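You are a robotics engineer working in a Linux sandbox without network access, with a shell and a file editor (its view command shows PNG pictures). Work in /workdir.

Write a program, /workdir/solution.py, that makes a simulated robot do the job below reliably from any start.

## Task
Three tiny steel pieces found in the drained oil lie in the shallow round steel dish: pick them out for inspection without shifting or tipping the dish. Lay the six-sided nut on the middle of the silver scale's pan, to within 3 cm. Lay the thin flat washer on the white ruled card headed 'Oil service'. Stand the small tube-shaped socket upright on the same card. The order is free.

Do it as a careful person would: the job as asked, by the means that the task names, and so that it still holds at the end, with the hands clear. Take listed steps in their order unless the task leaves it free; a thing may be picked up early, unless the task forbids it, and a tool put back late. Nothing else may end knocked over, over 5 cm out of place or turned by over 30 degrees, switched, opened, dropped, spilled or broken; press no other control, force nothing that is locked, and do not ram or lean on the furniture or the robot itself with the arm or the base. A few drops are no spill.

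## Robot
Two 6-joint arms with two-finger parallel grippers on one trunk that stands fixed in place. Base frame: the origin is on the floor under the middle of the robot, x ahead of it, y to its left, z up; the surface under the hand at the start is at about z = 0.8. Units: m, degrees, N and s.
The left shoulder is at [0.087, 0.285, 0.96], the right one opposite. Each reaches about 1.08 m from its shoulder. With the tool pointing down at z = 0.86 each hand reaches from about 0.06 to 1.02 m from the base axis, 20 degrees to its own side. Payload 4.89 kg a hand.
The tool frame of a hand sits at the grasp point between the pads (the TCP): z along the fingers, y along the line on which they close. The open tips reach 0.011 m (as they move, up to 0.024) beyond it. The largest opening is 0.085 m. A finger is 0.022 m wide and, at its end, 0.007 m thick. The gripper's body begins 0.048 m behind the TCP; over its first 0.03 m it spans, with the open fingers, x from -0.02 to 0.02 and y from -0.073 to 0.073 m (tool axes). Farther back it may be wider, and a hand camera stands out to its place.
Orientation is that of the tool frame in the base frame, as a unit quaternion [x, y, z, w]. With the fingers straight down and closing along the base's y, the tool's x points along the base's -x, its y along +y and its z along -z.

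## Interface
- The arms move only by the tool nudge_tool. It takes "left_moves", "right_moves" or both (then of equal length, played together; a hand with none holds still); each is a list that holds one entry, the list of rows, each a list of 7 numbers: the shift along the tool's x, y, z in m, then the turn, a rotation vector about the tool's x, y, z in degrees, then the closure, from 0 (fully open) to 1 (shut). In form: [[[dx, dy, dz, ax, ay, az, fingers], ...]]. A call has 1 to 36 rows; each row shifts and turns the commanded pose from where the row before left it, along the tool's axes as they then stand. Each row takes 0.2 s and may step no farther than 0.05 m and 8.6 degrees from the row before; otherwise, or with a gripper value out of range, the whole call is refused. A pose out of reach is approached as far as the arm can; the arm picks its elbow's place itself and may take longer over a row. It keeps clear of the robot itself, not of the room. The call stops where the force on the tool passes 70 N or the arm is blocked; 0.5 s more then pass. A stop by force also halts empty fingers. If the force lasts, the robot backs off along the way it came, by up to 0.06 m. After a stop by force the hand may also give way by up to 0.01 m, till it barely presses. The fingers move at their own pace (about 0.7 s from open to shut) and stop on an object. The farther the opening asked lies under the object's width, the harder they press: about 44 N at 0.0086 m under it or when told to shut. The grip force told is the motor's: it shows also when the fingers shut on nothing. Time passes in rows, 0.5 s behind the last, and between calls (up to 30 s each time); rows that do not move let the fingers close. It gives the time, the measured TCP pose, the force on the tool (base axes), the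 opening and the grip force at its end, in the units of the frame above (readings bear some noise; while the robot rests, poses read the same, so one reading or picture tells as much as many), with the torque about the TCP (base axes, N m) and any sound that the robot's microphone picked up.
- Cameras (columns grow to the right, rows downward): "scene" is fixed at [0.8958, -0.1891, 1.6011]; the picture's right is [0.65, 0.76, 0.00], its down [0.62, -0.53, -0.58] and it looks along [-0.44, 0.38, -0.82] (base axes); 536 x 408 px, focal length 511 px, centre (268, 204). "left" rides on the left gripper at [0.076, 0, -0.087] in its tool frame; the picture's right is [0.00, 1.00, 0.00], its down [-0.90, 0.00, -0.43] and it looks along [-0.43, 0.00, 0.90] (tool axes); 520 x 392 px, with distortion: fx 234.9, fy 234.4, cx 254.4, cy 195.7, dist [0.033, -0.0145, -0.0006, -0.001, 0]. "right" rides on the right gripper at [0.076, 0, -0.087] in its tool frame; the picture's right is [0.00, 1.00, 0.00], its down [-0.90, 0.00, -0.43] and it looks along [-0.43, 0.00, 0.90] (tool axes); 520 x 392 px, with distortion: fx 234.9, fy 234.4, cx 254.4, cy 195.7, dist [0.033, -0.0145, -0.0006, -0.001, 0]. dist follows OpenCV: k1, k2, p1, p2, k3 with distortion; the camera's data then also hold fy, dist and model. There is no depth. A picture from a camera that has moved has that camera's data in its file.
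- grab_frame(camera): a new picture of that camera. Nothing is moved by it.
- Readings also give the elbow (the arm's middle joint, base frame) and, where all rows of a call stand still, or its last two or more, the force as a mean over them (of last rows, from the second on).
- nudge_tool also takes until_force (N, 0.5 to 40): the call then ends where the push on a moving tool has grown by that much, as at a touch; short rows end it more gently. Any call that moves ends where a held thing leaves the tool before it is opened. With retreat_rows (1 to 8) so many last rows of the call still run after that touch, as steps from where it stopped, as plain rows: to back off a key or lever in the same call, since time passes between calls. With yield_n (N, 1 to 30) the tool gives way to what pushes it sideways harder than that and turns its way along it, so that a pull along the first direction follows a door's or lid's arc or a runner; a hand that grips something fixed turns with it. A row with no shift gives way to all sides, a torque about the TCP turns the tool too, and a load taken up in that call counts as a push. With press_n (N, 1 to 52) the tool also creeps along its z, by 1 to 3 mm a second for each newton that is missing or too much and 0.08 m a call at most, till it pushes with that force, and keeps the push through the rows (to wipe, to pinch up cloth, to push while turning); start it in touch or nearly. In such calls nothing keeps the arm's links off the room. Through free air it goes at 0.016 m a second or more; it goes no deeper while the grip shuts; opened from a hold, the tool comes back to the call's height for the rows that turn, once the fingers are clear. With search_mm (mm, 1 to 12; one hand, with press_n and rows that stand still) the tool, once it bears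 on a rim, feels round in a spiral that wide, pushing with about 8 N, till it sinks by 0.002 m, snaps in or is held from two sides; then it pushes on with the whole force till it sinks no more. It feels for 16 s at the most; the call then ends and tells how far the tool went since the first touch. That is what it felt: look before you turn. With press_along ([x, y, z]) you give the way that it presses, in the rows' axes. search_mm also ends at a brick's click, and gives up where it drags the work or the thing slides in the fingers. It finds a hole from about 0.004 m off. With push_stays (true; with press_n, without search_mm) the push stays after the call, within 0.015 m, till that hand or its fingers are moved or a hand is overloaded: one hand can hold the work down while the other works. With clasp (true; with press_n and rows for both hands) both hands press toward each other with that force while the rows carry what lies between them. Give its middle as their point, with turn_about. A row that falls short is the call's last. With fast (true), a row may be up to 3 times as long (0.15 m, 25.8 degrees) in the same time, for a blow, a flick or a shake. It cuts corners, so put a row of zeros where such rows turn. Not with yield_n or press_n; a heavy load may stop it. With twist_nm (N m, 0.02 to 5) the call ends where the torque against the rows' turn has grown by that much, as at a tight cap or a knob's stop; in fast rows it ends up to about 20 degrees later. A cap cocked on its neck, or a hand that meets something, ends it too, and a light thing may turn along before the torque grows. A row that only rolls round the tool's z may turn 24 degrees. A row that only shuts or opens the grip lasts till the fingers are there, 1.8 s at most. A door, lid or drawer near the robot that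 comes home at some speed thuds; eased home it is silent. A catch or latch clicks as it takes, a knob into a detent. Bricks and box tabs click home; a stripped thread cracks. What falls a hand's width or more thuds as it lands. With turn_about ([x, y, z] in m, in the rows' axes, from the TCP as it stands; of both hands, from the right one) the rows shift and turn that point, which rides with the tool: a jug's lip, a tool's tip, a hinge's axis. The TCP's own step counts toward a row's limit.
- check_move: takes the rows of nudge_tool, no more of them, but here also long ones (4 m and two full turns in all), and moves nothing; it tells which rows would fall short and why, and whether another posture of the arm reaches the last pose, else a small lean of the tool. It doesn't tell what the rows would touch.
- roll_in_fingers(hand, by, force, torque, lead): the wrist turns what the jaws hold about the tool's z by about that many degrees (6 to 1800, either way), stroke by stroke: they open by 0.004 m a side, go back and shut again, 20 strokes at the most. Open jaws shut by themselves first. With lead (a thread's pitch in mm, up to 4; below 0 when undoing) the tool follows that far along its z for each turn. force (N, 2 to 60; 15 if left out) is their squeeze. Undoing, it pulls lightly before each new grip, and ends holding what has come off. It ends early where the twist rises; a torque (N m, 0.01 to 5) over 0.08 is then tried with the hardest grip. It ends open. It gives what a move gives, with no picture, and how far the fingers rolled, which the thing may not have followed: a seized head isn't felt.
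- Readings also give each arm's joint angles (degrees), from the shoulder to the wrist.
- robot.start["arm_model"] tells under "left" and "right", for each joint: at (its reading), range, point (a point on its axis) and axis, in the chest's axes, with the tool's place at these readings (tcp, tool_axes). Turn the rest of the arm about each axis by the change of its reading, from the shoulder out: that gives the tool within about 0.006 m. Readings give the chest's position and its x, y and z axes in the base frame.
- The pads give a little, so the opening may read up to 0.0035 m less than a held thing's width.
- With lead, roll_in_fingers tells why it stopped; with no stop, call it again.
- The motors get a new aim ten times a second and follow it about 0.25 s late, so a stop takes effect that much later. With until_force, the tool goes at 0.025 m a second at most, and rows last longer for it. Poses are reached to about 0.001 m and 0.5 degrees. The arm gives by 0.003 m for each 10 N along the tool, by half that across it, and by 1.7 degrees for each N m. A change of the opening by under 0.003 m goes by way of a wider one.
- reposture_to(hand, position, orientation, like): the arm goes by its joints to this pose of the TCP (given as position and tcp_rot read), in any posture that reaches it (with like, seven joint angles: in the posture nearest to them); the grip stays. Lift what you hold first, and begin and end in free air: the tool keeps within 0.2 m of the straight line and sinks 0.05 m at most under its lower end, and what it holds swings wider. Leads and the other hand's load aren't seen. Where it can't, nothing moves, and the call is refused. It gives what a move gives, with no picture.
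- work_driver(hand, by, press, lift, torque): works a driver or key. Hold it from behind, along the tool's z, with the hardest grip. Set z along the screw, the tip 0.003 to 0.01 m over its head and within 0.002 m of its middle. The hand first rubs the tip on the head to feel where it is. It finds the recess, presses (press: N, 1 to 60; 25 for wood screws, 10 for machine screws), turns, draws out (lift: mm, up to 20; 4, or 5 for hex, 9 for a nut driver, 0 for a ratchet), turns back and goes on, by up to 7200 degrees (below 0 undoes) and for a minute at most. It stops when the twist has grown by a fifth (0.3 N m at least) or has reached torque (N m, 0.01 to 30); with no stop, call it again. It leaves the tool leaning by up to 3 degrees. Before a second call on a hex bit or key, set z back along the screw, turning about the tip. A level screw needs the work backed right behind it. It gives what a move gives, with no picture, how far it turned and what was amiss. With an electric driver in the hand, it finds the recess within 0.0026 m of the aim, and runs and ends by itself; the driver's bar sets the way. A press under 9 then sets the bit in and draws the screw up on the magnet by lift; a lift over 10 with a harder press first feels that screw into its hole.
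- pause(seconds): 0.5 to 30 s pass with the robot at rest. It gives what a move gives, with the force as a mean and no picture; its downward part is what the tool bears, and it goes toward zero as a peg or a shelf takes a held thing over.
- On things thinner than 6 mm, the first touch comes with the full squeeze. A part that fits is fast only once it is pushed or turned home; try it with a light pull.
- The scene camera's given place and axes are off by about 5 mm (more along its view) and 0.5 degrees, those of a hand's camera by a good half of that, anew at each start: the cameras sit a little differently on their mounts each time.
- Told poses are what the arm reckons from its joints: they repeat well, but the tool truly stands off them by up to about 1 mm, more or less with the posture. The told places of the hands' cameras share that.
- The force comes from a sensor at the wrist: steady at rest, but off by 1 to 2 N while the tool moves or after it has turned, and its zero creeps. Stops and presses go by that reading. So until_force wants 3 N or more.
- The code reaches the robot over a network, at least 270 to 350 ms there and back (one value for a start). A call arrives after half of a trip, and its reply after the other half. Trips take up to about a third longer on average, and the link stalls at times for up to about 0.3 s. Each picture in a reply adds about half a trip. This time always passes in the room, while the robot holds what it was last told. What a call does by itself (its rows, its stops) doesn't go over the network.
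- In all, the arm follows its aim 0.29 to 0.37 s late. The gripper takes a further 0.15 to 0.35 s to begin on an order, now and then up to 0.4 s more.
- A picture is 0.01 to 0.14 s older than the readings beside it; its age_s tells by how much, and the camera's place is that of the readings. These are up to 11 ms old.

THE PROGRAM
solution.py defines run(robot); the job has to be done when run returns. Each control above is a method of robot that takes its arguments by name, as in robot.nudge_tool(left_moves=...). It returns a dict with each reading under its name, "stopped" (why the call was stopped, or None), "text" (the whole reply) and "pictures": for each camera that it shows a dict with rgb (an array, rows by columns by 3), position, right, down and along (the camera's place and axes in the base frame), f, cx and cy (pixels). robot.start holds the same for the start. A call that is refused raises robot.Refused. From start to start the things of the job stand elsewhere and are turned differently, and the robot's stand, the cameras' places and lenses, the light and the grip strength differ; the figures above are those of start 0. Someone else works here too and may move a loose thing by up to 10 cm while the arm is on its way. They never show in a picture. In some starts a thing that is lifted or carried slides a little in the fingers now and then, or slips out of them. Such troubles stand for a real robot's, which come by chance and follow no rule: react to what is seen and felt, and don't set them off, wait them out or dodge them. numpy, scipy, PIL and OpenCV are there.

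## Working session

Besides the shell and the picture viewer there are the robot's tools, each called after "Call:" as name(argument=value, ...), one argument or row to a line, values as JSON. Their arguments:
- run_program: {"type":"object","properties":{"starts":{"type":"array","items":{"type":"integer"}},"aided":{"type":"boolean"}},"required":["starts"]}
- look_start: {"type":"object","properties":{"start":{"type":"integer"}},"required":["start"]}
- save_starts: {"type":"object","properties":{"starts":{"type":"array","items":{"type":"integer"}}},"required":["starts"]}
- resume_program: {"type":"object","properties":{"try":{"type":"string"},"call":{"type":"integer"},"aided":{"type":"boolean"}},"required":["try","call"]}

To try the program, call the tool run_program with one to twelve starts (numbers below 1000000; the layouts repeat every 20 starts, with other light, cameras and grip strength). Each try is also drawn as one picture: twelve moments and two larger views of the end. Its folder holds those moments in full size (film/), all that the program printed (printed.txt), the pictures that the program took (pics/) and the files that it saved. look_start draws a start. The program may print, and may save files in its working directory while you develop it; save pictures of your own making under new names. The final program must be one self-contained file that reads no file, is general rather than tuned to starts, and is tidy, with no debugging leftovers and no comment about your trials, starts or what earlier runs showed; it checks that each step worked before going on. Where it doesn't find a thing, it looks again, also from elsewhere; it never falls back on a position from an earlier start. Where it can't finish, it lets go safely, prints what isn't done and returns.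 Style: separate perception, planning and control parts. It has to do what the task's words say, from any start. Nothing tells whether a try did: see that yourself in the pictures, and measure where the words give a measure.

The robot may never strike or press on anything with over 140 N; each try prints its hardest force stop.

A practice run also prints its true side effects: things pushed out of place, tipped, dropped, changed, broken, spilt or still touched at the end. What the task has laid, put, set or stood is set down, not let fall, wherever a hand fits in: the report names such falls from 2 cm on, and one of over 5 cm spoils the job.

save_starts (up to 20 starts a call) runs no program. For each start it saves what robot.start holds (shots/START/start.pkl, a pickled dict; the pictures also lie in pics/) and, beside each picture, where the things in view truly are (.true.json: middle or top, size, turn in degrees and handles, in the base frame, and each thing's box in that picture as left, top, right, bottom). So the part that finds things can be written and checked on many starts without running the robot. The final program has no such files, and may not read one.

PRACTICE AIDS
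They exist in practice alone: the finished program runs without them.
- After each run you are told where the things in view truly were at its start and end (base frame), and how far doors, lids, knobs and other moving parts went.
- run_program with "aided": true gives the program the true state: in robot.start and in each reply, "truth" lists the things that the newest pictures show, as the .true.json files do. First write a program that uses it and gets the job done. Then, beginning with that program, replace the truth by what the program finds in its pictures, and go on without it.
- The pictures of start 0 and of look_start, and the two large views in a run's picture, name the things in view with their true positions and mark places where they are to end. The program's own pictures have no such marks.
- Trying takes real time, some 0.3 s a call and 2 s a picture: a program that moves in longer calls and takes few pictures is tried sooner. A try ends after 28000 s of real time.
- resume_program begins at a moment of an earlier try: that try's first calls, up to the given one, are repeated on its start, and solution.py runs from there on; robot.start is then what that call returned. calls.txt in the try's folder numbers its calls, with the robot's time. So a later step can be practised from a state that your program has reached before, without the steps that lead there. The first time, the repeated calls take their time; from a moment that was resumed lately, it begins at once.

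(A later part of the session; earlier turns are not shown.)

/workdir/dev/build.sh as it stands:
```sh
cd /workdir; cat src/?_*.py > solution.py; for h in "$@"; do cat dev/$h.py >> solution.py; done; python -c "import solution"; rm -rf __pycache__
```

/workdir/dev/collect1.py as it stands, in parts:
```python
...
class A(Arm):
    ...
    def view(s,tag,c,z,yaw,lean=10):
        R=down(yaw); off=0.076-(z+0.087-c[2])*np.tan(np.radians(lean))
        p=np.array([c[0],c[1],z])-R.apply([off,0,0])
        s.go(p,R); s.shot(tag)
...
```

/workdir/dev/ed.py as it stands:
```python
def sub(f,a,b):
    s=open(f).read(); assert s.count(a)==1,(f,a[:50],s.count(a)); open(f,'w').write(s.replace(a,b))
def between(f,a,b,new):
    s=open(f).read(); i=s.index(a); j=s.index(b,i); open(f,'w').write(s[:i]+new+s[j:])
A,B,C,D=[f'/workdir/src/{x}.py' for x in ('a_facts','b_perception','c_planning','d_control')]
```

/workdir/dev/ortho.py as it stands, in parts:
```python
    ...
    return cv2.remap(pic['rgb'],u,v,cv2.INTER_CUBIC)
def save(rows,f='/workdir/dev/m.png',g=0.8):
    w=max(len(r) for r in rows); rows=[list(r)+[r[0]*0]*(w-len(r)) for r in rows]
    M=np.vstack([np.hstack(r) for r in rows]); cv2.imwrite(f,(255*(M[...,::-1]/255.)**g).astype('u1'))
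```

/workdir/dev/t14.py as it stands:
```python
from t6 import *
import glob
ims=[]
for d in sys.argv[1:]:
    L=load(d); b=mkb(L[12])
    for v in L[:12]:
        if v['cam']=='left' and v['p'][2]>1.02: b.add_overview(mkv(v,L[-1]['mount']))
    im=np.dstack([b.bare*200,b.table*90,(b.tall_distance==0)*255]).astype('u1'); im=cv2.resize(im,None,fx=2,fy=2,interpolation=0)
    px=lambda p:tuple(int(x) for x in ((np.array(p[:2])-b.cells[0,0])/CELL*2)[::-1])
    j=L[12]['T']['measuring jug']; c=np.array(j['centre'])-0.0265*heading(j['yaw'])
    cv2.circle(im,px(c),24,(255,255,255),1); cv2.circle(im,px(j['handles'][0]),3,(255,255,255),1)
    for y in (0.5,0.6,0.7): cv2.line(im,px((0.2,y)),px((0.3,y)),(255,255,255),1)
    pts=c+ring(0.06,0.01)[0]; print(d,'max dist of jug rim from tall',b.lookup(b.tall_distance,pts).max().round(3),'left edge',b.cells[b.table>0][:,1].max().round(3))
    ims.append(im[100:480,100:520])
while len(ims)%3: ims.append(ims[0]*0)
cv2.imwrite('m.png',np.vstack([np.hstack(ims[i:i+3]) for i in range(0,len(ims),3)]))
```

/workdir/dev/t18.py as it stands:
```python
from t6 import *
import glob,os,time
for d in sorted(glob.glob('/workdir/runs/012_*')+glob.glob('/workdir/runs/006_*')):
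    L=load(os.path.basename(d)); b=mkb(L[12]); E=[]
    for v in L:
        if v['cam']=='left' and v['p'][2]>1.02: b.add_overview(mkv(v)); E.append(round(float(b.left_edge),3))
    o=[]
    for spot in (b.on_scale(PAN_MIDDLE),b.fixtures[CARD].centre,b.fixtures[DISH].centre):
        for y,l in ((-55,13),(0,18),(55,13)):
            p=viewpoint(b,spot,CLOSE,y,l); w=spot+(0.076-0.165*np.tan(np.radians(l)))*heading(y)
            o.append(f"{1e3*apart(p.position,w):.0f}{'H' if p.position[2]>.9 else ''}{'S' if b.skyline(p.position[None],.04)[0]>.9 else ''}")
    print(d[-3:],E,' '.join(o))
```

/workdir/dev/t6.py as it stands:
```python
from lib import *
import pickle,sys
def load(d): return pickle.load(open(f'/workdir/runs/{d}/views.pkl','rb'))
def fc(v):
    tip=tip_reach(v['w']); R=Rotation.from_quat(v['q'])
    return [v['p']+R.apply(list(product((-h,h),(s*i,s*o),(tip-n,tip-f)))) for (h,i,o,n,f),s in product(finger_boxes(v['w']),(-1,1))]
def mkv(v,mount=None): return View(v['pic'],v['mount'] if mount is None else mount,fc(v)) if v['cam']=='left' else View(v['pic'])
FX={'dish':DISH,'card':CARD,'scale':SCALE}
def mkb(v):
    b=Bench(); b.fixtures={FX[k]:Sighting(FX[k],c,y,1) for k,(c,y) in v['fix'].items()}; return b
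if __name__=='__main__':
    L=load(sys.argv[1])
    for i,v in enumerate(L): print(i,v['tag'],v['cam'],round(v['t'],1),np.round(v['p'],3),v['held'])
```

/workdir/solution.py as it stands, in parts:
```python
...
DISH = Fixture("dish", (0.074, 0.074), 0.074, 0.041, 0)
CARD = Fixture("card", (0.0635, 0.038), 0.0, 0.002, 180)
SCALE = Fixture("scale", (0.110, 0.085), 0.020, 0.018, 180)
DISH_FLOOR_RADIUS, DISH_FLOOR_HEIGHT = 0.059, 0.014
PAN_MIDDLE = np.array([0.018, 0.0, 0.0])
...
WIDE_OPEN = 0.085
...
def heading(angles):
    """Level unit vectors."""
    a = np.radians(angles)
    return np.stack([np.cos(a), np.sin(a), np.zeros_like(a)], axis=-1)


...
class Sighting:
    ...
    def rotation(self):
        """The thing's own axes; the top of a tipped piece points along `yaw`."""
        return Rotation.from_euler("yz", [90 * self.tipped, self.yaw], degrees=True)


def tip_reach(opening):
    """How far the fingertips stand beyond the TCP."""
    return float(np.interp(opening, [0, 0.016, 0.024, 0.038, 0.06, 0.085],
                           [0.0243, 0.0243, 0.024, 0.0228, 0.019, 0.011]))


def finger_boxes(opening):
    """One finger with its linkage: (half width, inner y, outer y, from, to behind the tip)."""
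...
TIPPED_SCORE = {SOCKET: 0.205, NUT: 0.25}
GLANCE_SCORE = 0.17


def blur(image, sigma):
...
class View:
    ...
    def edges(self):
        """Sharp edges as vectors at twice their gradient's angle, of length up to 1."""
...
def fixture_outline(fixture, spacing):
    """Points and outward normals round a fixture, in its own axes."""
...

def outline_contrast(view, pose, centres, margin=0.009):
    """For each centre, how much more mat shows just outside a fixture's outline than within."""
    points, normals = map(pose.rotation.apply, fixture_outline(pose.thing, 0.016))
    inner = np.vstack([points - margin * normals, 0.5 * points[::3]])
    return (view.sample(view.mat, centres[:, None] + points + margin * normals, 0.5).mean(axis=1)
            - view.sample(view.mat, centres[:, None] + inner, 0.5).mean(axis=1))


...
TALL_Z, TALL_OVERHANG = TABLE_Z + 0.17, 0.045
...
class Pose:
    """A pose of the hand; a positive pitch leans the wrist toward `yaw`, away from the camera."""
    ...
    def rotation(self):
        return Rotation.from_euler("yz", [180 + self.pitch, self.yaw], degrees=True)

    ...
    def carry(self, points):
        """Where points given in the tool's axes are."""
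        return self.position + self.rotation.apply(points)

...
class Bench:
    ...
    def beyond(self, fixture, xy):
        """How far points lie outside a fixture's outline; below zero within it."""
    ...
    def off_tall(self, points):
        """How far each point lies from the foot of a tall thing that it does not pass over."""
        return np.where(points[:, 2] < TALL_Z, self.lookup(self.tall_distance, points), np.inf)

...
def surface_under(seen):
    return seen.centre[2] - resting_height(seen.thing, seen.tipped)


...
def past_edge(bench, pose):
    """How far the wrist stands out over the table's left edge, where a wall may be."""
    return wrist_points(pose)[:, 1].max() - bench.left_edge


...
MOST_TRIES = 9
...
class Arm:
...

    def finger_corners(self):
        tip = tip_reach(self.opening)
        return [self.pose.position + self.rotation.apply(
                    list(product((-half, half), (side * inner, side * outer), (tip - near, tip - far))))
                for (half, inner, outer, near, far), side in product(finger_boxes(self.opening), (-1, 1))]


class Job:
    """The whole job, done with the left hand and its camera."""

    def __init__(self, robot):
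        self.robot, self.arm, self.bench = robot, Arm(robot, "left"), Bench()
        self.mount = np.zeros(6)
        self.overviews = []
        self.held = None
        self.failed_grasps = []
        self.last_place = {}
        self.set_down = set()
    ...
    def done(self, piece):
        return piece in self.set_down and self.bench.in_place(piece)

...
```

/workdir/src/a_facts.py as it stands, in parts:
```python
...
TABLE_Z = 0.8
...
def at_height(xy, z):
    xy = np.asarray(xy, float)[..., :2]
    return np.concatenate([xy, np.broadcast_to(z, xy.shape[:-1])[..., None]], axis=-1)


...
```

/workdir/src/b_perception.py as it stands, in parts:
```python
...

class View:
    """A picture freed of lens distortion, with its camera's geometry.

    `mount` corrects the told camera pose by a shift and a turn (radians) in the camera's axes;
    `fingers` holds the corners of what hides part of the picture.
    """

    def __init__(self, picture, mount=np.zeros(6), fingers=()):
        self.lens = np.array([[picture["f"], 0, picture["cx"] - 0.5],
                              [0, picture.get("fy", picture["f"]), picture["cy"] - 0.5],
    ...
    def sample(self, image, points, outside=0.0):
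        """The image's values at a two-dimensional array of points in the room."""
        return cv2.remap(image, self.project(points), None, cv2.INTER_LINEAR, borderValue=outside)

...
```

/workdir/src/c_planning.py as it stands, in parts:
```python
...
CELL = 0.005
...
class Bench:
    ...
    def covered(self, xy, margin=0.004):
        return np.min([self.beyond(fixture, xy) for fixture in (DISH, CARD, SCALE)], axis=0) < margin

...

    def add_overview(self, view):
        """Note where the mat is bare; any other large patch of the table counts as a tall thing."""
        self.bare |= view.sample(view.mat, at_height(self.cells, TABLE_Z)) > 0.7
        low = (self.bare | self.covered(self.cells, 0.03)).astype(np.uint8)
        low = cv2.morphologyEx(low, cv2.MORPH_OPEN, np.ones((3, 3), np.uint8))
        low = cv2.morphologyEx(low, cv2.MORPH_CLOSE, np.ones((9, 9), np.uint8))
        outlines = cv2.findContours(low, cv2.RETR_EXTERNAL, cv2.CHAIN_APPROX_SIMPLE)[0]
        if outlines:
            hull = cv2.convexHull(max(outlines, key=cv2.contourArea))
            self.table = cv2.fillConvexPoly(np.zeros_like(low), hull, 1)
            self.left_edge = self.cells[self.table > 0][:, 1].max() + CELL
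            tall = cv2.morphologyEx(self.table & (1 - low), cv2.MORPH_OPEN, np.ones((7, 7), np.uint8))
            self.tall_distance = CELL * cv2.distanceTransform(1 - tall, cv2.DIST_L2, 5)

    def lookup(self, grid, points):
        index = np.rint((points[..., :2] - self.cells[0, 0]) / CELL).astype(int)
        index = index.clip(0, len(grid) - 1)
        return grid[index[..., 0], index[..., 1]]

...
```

```bash
cd /workdir/dev && cat > /tmp/e.py <<'EOF'
import sys; sys.path.insert(0,'/workdir/dev')
from ed import *
between(C,'    def add_overview(self, view):','    def lookup(','''    def add_overview(self, view):
        """Note where the mat is bare; any other large patch of table counts as a tall thing."""
        self.bare |= view.sample(view.mat, at_height(self.cells, TABLE_Z)) > 0.7
        mat = morph(self.bare, cv2.MORPH_OPEN, 3)
        low = morph(mat | self.covered(self.cells, 0.03), cv2.MORPH_CLOSE, 9)
        patches = cv2.connectedComponents(low)[1] * mat
        if not patches.any():
            return
        largest = patches == np.bincount(patches[patches > 0]).argmax()
        hull = cv2.convexHull(cv2.findNonZero(largest.astype(np.uint8)))
        self.table = cv2.fillConvexPoly(np.zeros_like(low), hull, 1)
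        self.left_edge = self.cells[largest][:, 1].max() + CELL
        tall = morph(self.table > low, cv2.MORPH_OPEN, 7)
        self.tall_distance = CELL * cv2.distanceTransform(1 - tall, cv2.DIST_L2, 5)

''')
sub(B,'''class View:
''','''def morph(mask, operation, size):
    return cv2.morphologyEx(mask.astype(np.uint8), operation, np.ones((size, size), np.uint8))


class View:
''')
EOF
python /tmp/e.py; sh build.sh; cd /workdir/dev; cat lib.py | head -20; python t14.py 012_start25 012_start15 012_start14 012_start17 012_start22 012_start0; python t18.py
```

```text
import glob as _g
for _f in sorted(_g.glob('/workdir/src/?_*.py')): exec(compile(open(_f).read(),_f,'exec'))
012_start25 max dist of jug rim from tall 0.025 left edge 0.545
012_start15 max dist of jug rim from tall 0.03 left edge 0.595
012_start14 max dist of jug rim from tall 0.025 left edge 0.595
012_start17 max dist of jug rim from tall 0.03 left edge 0.545
012_start22 max dist of jug rim from tall 0.025 left edge 0.545
012_start0 max dist of jug rim from tall 0.03 left edge 0.55
t31 [0.545, 0.545, 0.545, 0.545, 0.545, 0.55, 0.55] 0 0 0 0 0 0 0 0 0
t32 [0.6, 0.6, 0.6, 0.6, 0.6, 0.6] 0 0 0 0 0 0 0 0 0
t38 [0.545, 0.55, 0.55, 0.55, 0.55, 0.55, 0.555, 0.555, 0.555] 0 0 0 0 0 0 0 0 0
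t39 [0.545, 0.545, 0.55, 0.55, 0.55, 0.55] 0 0 0 0 0 0 0 0 0
rt0 [0.56, 0.56, 0.56, 0.56, 0.56] 0 0 0 0 0 0 0 0 0
t13 [0.545, 0.545, 0.545, 0.55, 0.55] 0 0 0 0 0 0 0 0 0
t14 [0.605, 0.605, 0.605, 0.605, 0.605] 0 0 0 0 0 0 0 0 0
t15 [0.605, 0.605, 0.605, 0.605, 0.605] 0 0 0S 0 0 0 0 0 0
t16 [0.6, 0.6, 0.6, 0.6, 0.6, 0.6, 0.6] 0 0 0 0 0 0 0 0 0
t17 [0.54, 0.54, 0.545, 0.55, 0.55] 0 0 0 0 0 0 0 0 0
t21 [0.545, 0.545, 0.55, 0.55, 0.55, 0.55] 0 0 0 0 0 10 0 0 0
t22 [0.505, 0.545, 0.545, 0.545, 0.545, 0.545, 0.545, 0.55] 0 0 0 0 0 0 0 0 0
t24 [0.555, 0.555, 0.555, 0.555, 0.555] 0 0 0 0 0 0 0 0 0
t25 [0.55, 0.55, 0.55, 0.55, 0.55] 0 0 0 0 0 0 0 0 0
t27 [0.595, 0.595, 0.595, 0.6, 0.6] 0 0 0 0 0 0 0 0 0
t28 [0.545, 0.545, 0.55, 0.55, 0.55] 0 0 0 0 0 0 0 0 0
```

View /workdir/dev/m.png

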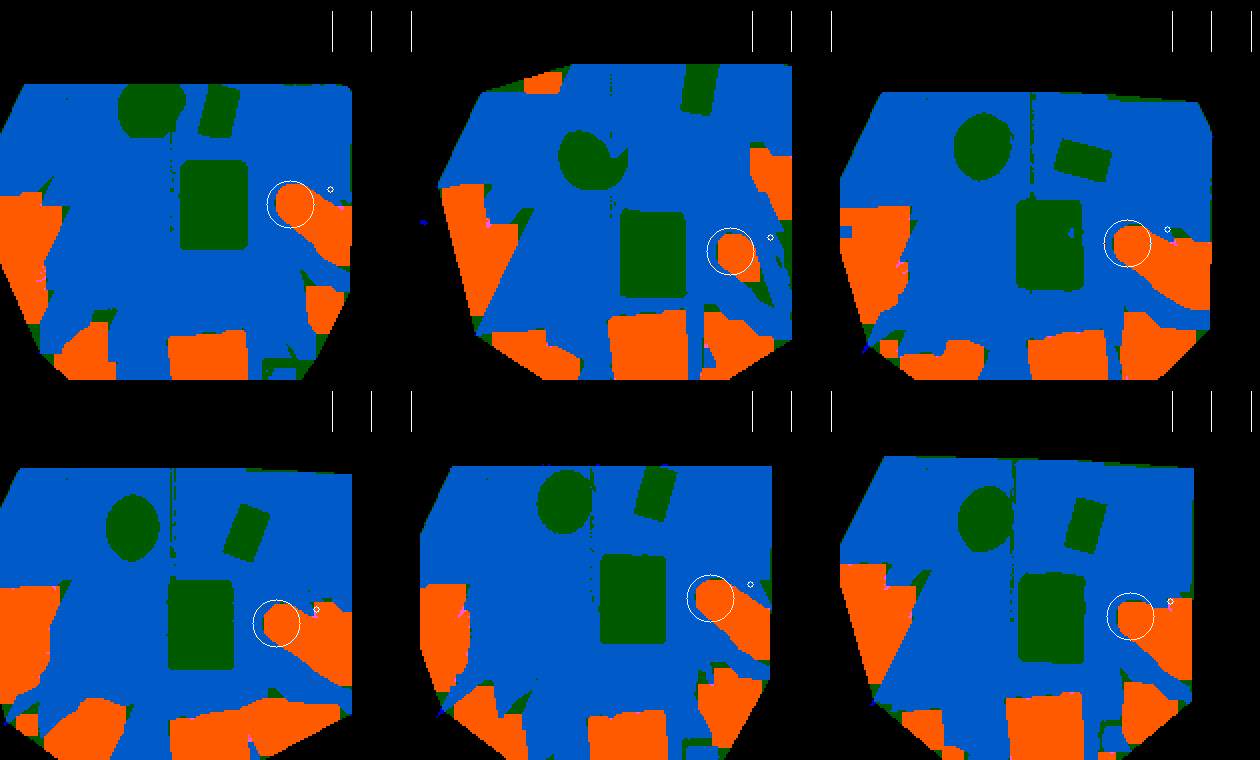

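```bash
cd /workdir/runs; grep -H "MOVED" */log.txt | grep -v -E "MOVED (nut|washer|wrench)" | head -30; ls 012_start0; awk 'length>100' ../solution.py | wc -l; python -m pyflakes ../solution.py 2>&1 | head
```

```text
007_start31/log.txt:  88.9   MOVED steel parts dish [0.615, 0.05, 0.821] [0.625, 0.022, 0.821] 0
007_start31/log.txt: 108.6   MOVED steel parts dish [0.626, 0.021, 0.821] [0.631, 0.016, 0.821] 0
007_start31/log.txt: 113.3   MOVED steel parts dish [0.631, 0.016, 0.821] [0.634, 0.015, 0.821] 0
007_start31/log.txt: 130.3   MOVED steel parts dish [0.634, 0.015, 0.821] [0.634, 0.006, 0.821] 0
007_start31/log.txt: 150.6   MOVED steel parts dish [0.634, 0.004, 0.821] [0.647, 0.0, 0.821] 0
007_start31/log.txt: 170.1   MOVED steel parts dish [0.649, -0.001, 0.821] [0.654, -0.007, 0.821] 0
007_start31/log.txt: 190.1   MOVED steel parts dish [0.654, -0.008, 0.821] [0.675, -0.009, 0.821] 0
007_start31/log.txt: 210.0   MOVED steel parts dish [0.676, -0.009, 0.821] [0.688, -0.021, 0.821] 0
007_start31/log.txt: 229.9   MOVED steel parts dish [0.69, -0.021, 0.821] [0.707, -0.024, 0.821] 0
007_start31/log.txt: 258.6   MOVED steel parts dish [0.711, -0.024, 0.821] [0.697, 0.019, 0.839] 30
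007_start31/log.txt: 264.6   MOVED steel parts dish [0.697, 0.019, 0.839] [0.698, 0.016, 0.821] 0
007_start38/log.txt: 492.5   MOVED steel parts dish [0.577, -0.024, 0.822] [0.563, -0.031, 0.821] 0
007_start38/log.txt: 535.6   MOVED steel parts dish [0.563, -0.031, 0.821] [0.55, -0.026, 0.821] 0
007_start38/log.txt: 542.6   MOVED steel parts dish [0.548, -0.026, 0.821] [0.545, -0.026, 0.821] 0
007_start38/log.txt: 552.6   MOVED steel parts dish [0.545, -0.026, 0.821] [0.536, -0.041, 0.822] 1
007_start38/log.txt: 567.5   MOVED steel parts dish [0.535, -0.041, 0.821] [0.532, -0.04, 0.821] 0
007_start38/log.txt: 571.9   MOVED steel parts dish [0.532, -0.04, 0.821] [0.521, -0.029, 0.821] 0
007_start38/log.txt: 592.2   MOVED steel parts dish [0.521, -0.029, 0.821] [0.509, -0.022, 0.821] 0
007_start38/log.txt: 594.2   MOVED steel parts dish [0.509, -0.022, 0.821] [0.503, -0.021, 0.821] 0
007_start38/log.txt: 610.6   MOVED steel parts dish [0.503, -0.021, 0.821] [0.492, -0.018, 0.821] 0
007_start38/log.txt: 627.3   MOVED steel parts dish [0.491, -0.019, 0.821] [0.488, -0.018, 0.821] 0
007_start38/log.txt: 670.0   MOVED steel parts dish [0.484, -0.019, 0.821] [0.501, -0.027, 0.825] 5
007_start38/log.txt: 672.9   MOVED steel parts dish [0.501, -0.027, 0.825] [0.501, -0.027, 0.821] 0
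009_start22/log.txt: 740.8   MOVED index card [0.451, 0.256, 0.801] [0.454, 0.255, 0.801] 0
009_start22/log.txt: 872.1   MOVED index card [0.454, 0.254, 0.801] [0.451, 0.254, 0.801] 0
009_start25/log.txt: 430.4   MOVED index card [0.447, 0.215, 0.801] [0.449, 0.211, 0.801] 0
009_start25/log.txt: 717.7   MOVED index card [0.448, 0.21, 0.801] [0.45, 0.212, 0.801] 0
009_start25/log.txt: 804.1   MOVED index card [0.45, 0.213, 0.801] [0.448, 0.211, 0.801] 0
016_start14/log.txt: 131.6   MOVED index card [0.568, 0.276, 0.801] [0.569, 0.276, 0.809] 14
016_start14/log.txt: 134.2   MOVED index card [0.569, 0.276, 0.809] [0.568, 0.276, 0.801] 0
calls.txt
film
film.png
log.txt
map.png
pics
printed.txt
solution.py
views.pkl
12
python3.13: No module named pyflakes
```

```bash
cd /workdir; awk 'length>100 {print FILENAME":"FNR": "length": "$0}' src/*.py; python - <<'EOF'
import ast,re,collections
s=open('/workdir/solution.py').read(); t=ast.parse(s)
names=collections.Counter(re.findall(r'[A-Za-z_]\w*',s))
for n in ast.walk(t):
    if isinstance(n,(ast.FunctionDef,ast.ClassDef)) and names[n.name]<2: print('unused def',n.name)
    if isinstance(n,ast.Name) and isinstance(n.ctx,ast.Store) and names[n.id]<2: print('unused',n.id)
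    if isinstance(n,ast.FunctionDef):
        used={x.id for x in ast.walk(n) if isinstance(x,ast.Name) and isinstance(x.ctx,ast.Load)}
        for a in n.args.args:
            if a.arg not in used and a.arg!='self': print('unused arg',n.name,a.arg)
        for x in ast.walk(n):
            if isinstance(x,ast.Name) and isinstance(x.ctx,ast.Store) and x.id not in used and x.id!='_': print('unused local',n.name,x.id)
    if isinstance(n,(ast.Import,ast.ImportFrom)):
        for a in n.names:
            if names[a.asname or a.name]<2: print('unused import',a.name)
EOF
```

```text
src/b_perception.py:96: 108:         return (edges[..., 0] * (dv * dv - du * du) - edges[..., 1] * 2 * du * dv) / squared, squared ** 0.5
src/b_perception.py:108: 101:     return heading(angles) * (radius / np.cos(np.radians(angles - facing)))[:, None], heading(facing)
src/b_perception.py:236: 101:     cards = [replace(card, yaw=first.yaw + (card.yaw - first.yaw + 90) % 180 - 90) for card in cards]
src/c_planning.py:92: 103:         return np.linalg.norm(over.clip(0), axis=-1) + over.max(axis=-1).clip(None, 0) - fixture.corner
src/c_planning.py:95: 101:         return np.min([self.beyond(fixture, xy) for fixture in (DISH, CARD, SCALE)], axis=0) < margin
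src/c_planning.py:325: 103:             pose = Pose(at_height(seen.centre + shift * heading(yaw), surface_under(seen)), yaw, pitch)
src/c_planning.py:402: 101:             if past_edge(bench, pose) <= 0 and all(bench.off_tall(pose.carry(hand)) > TALL_OVERHANG):
src/d_control.py:49: 102:         rows = [[*map(float, shift), *map(float, turn), float(np.clip(1 - opening / WIDE_OPEN, 0, 1))]
src/d_control.py:105: 104:                     list(product((-half, half), (side * inner, side * outer), (tip - near, tip - far))))
src/d_control.py:106: 106:                 for (half, inner, outer, near, far), side in product(finger_boxes(self.opening), (-1, 1))]
src/d_control.py:246: 101:         """Survey a spot, and again if the ground there is in doubt or the piece lies to one side."""
src/d_control.py:426: 102:             waiting = [piece for piece in order if not self.done(piece) and tries[piece] < MOST_TRIES]
unused def run
```

```bash
cd /workdir/dev && cat > /tmp/e.py <<'EOF'
import sys; sys.path.insert(0,'/workdir/dev')
from ed import *
sub(B,'''        return (edges[..., 0] * (dv * dv - du * du) - edges[..., 1] * 2 * du * dv) / squared, squared ** 0.5
''','''        fits = (edges[..., 0] * (dv * dv - du * du) - edges[..., 1] * 2 * du * dv) / squared
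        return fits, np.sqrt(squared)
''')
sub(B,'''    return heading(angles) * (radius / np.cos(np.radians(angles - facing)))[:, None], heading(facing)
''','''    radii = radius / np.cos(np.radians(angles - facing))
    return heading(angles) * radii[:, None], heading(facing)
''')
sub(B,'''    cards = [replace(card, yaw=first.yaw + (card.yaw - first.yaw + 90) % 180 - 90) for card in cards]
''','''    cards = [replace(card, yaw=first.yaw + (card.yaw - first.yaw + 90) % 180 - 90)
             for card in cards]
''')
sub(B,'''def outline_contrast(view, pose, centres, margin=0.009):
    """For each centre, how much more mat shows just outside a fixture's outline than within."""
    points, normals = map(pose.rotation.apply, fixture_outline(pose.thing, 0.016))
    inner = np.vstack([points - margin * normals, 0.5 * points[::3]])
    return (view.sample(view.mat, centres[:, None] + points + margin * normals, 0.5).mean(axis=1)
''','''def outline_contrast(view, pose, centres):
    """For each centre, how much more mat shows just outside a fixture's outline than within."""
    points, normals = map(pose.rotation.apply, fixture_outline(pose.thing, 0.016))
    outer = points + OUTLINE_MARGIN * normals
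    inner = np.vstack([points - OUTLINE_MARGIN * normals, 0.5 * points[::3]])
    return (view.sample(view.mat, centres[:, None] + outer, 0.5).mean(axis=1)
''')
sub(B,'GLANCE_SCORE = 0.17\n','GLANCE_SCORE = 0.17\nOUTLINE_MARGIN = 0.009\n')
sub(C,'''        return np.linalg.norm(over.clip(0), axis=-1) + over.max(axis=-1).clip(None, 0) - fixture.corner
''','''        within = over.max(axis=-1).clip(None, 0)
        return np.linalg.norm(over.clip(0), axis=-1) + within - fixture.corner
''')
sub(C,'''        return np.min([self.beyond(fixture, xy) for fixture in (DISH, CARD, SCALE)], axis=0) < margin
''','''        return np.min([self.beyond(fixture, xy) for fixture in FIXTURES], axis=0) < margin
''')
sub(A,'DISH_FLOOR_RADIUS, DISH','FIXTURES = (DISH, CARD, SCALE)\nDISH_FLOOR_RADIUS, DISH')
sub(C,'''            pose = Pose(at_height(seen.centre + shift * heading(yaw), surface_under(seen)), yaw, pitch)
''','''            place = at_height(seen.centre + shift * heading(yaw), surface_under(seen))
            pose = Pose(place, yaw, pitch)
''')
sub(C,'''            if past_edge(bench, pose) <= 0 and all(bench.off_tall(pose.carry(hand)) > TALL_OVERHANG):
''','''            is_clear = bench.off_tall(pose.carry(hand)).min() > TALL_OVERHANG
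            if is_clear and past_edge(bench, pose) <= 0:
''')
sub(D,'''        rows = [[*map(float, shift), *map(float, turn), float(np.clip(1 - opening / WIDE_OPEN, 0, 1))]
''','''        rows = [np.hstack([shift, turn, np.clip(1 - opening / WIDE_OPEN, 0, 1)]).tolist()
''')
between(D,'''    def finger_corners(self):''','''

class Job:''','''    def finger_corners(self):
        tip = tip_reach(self.opening)
        boxes = [np.array(list(product((-half, half), (inner, outer), (tip - near, tip - far))))
                 for half, inner, outer, near, far in finger_boxes(self.opening)]
        return [self.pose.position + self.rotation.apply(box * [1, side, 1])
                for box, side in product(boxes, (-1, 1))]
''')
sub(D,'"""Survey a spot, and again if the ground there is in doubt or the piece lies to one side."""','"""Survey a spot, and again if the ground is in doubt or the piece lies to one side."""')
sub(D,'''            waiting = [piece for piece in order if not self.done(piece) and tries[piece] < MOST_TRIES]
''','''            waiting = [piece for piece in order
                       if not self.done(piece) and tries[piece] < MOST_TRIES]
''')
EOF
python /tmp/e.py; sh build.sh; awk 'length>100' /workdir/solution.py | wc -l; sh build.sh harness edge
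```

```text
0
```

Call:
run_program(
  starts=[14,17],
  aided=true,
)

```text
start 14: the program ran to its end; ended at 1173 s after 538 calls; force stops 0; side effects: none; picture: runs/017_start14/film.png
truly, at the start (base frame, m): nut middle [0.53, 0.017, 0.818], turned -90.0 degrees; kitchen scale pan top [0.788, 0.192, 0.818], turned -90.0 degrees; washer middle [0.55, 0.067, 0.815], turned -90.0 degrees; index card middle [0.568, 0.276, 0.801], turned 75.0 degrees; wrench socket middle [0.5, 0.057, 0.828], turned -90.0 degrees; steel parts dish middle [0.53, 0.042, 0.821], turned -90.0 degrees; measuring jug middle [0.77, 0.413, 0.872], turned 110.0 degrees; short tape strip middle [0.737, -0.21, 0.868], turned -93.0 degrees; long tape strip middle [0.788, -0.202, 0.868], turned -93.0 degrees; taped engine oil bottle middle [0.795, -0.183, 0.835], turned -93.0 degrees; kinked tape strip middle [0.812, -0.212, 0.867], turned -93.0 degrees; kitchen scale tare button middle [0.684, 0.137, 0.819], slid to -0.0 (shut 0.0, open 0.002); kitchen scale middle [0.77, 0.192, 0.809], turned -90.0 degrees; oil type note middle [0.711, -0.284, 0.8], its own corners [[0.689, -0.236, 0.8], [0.688, -0.332, 0.802], [0.733, -0.333, 0.8], [0.734, -0.237, 0.8]], 100% lying open; long funnel middle [0.784, -0.308, 0.824], turned 118.0 degrees; oil bottle cap middle [0.907, -0.174, 0.835], turned -93.0 degrees
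truly, at the end (base frame, m): nut middle [0.789, 0.192, 0.822], turned 180.0 degrees; kitchen scale pan top [0.788, 0.192, 0.818], turned -90.0 degrees; washer middle [0.558, 0.258, 0.803], turned 105.0 degrees; index card middle [0.563, 0.283, 0.801], turned 77.0 degrees; wrench socket middle [0.57, 0.304, 0.816], turned 125.0 degrees; steel parts dish middle [0.53, 0.042, 0.821], turned -90.0 degrees; measuring jug middle [0.77, 0.413, 0.872], turned 110.0 degrees; kitchen scale tare button middle [0.684, 0.137, 0.819], slid to -0.0 (shut 0.0, open 0.002); kitchen scale middle [0.77, 0.192, 0.809], turned -90.0 degrees; oil type note middle [0.711, -0.284, 0.8], its own corners [[0.689, -0.236, 0.8], [0.688, -0.332, 0.802], [0.733, -0.333, 0.8], [0.734, -0.237, 0.8]], 100% lying open
truly, parts that move: kitchen scale tare button slides from 0 (shut) to 2 (open) mm: -0 at the start, -0 to -0 on the way, -0 at the end
Trying again: the fingers did not get hold of the washer.
Trying again: the washer slipped out of the fingers.
Done: the socket on the card.
Done: the nut on the scale.
Done: the washer on the card.

start 17: the program ran to its end; ended at 1078 s after 484 calls; force stops 0; side effects: none; picture: runs/017_start17/film.png
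truly, at the start (base frame, m): nut middle [0.53, -0.009, 0.818], turned -90.0 degrees; kitchen scale pan top [0.788, 0.166, 0.818], turned -90.0 degrees; washer middle [0.55, 0.041, 0.815], turned -90.0 degrees; index card middle [0.55, 0.283, 0.801], turned 158.0 degrees; wrench socket middle [0.5, 0.031, 0.828], turned -90.0 degrees; steel parts dish middle [0.53, 0.016, 0.821], turned -90.0 degrees; short tape strip middle [0.737, -0.26, 0.868], turned -93.0 degrees; taped engine oil bottle middle [0.795, -0.233, 0.835], turned -93.0 degrees; long tape strip middle [0.788, -0.252, 0.868], turned -93.0 degrees; kinked tape strip middle [0.812, -0.262, 0.867], turned -93.0 degrees; oil type note middle [0.711, -0.334, 0.8], its own corners [[0.689, -0.286, 0.8], [0.688, -0.382, 0.802], [0.733, -0.383, 0.8], [0.734, -0.287, 0.8]], 100% lying open; kitchen scale tare button middle [0.684, 0.111, 0.819], slid to -0.0 (shut 0.0, open 0.002); measuring jug middle [0.77, 0.386, 0.872], turned 110.0 degrees; long funnel middle [0.784, -0.358, 0.824], turned 118.0 degrees; kitchen scale middle [0.77, 0.166, 0.809], turned -90.0 degrees; oil bottle cap middle [0.907, -0.224, 0.835], turned -93.0 degrees
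truly, at the end (base frame, m): nut middle [0.789, 0.167, 0.822], turned 0.0 degrees; kitchen scale pan top [0.788, 0.166, 0.818], turned -90.0 degrees; washer middle [0.571, 0.273, 0.803], turned -105.0 degrees; index card middle [0.55, 0.285, 0.801], turned 159.0 degrees; wrench socket middle [0.529, 0.293, 0.816], turned -46.0 degrees; steel parts dish middle [0.53, 0.016, 0.821], turned -90.0 degrees; kitchen scale tare button middle [0.684, 0.111, 0.819], slid to -0.0 (shut 0.0, open 0.002); measuring jug middle [0.77, 0.386, 0.872], turned 110.0 degrees; kitchen scale middle [0.77, 0.166, 0.809], turned -90.0 degrees; oil type note middle [0.711, -0.334, 0.8], its own corners [[0.689, -0.286, 0.8], [0.688, -0.382, 0.802], [0.733, -0.383, 0.8], [0.734, -0.287, 0.8]], 100% lying open; short tape strip middle [0.737, -0.26, 0.868], turned -93.0 degrees
truly, parts that move: kitchen scale tare button slides from 0 (shut) to 2 (open) mm: -0 at the start, -0 to -0 on the way, -0 at the end
Trying again: the washer slipped out of the fingers.
Done: the socket on the card.
Done: the nut on the scale.
Done: the washer on the card.
```

```bash
cd /workdir; sh dev/build.sh; grep -c -E "truth|pickle|open\(|harness|dev only" solution.py; tail -15 solution.py; md5sum solution.py
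```

```text
0
    def withdraw(self):
        self.free_hand()
        self.arm.draw_back(TABLE_Z + HIGH - self.arm.pose.position[2])


def run(robot):
    job = Job(robot)
    for stage in (job.work, job.withdraw):
        try:
            stage()
        except Setback as setback:
            print(f"Stopped: {setback}.")
    for piece in PIECES:
        state = "Done" if job.done(piece) else "Not done"
        print(f"{state}: the {piece.name} on the {destination(piece).name}.")
e289bcd9ce20a147d3a1c0ce5f7ee63e  solution.py
```

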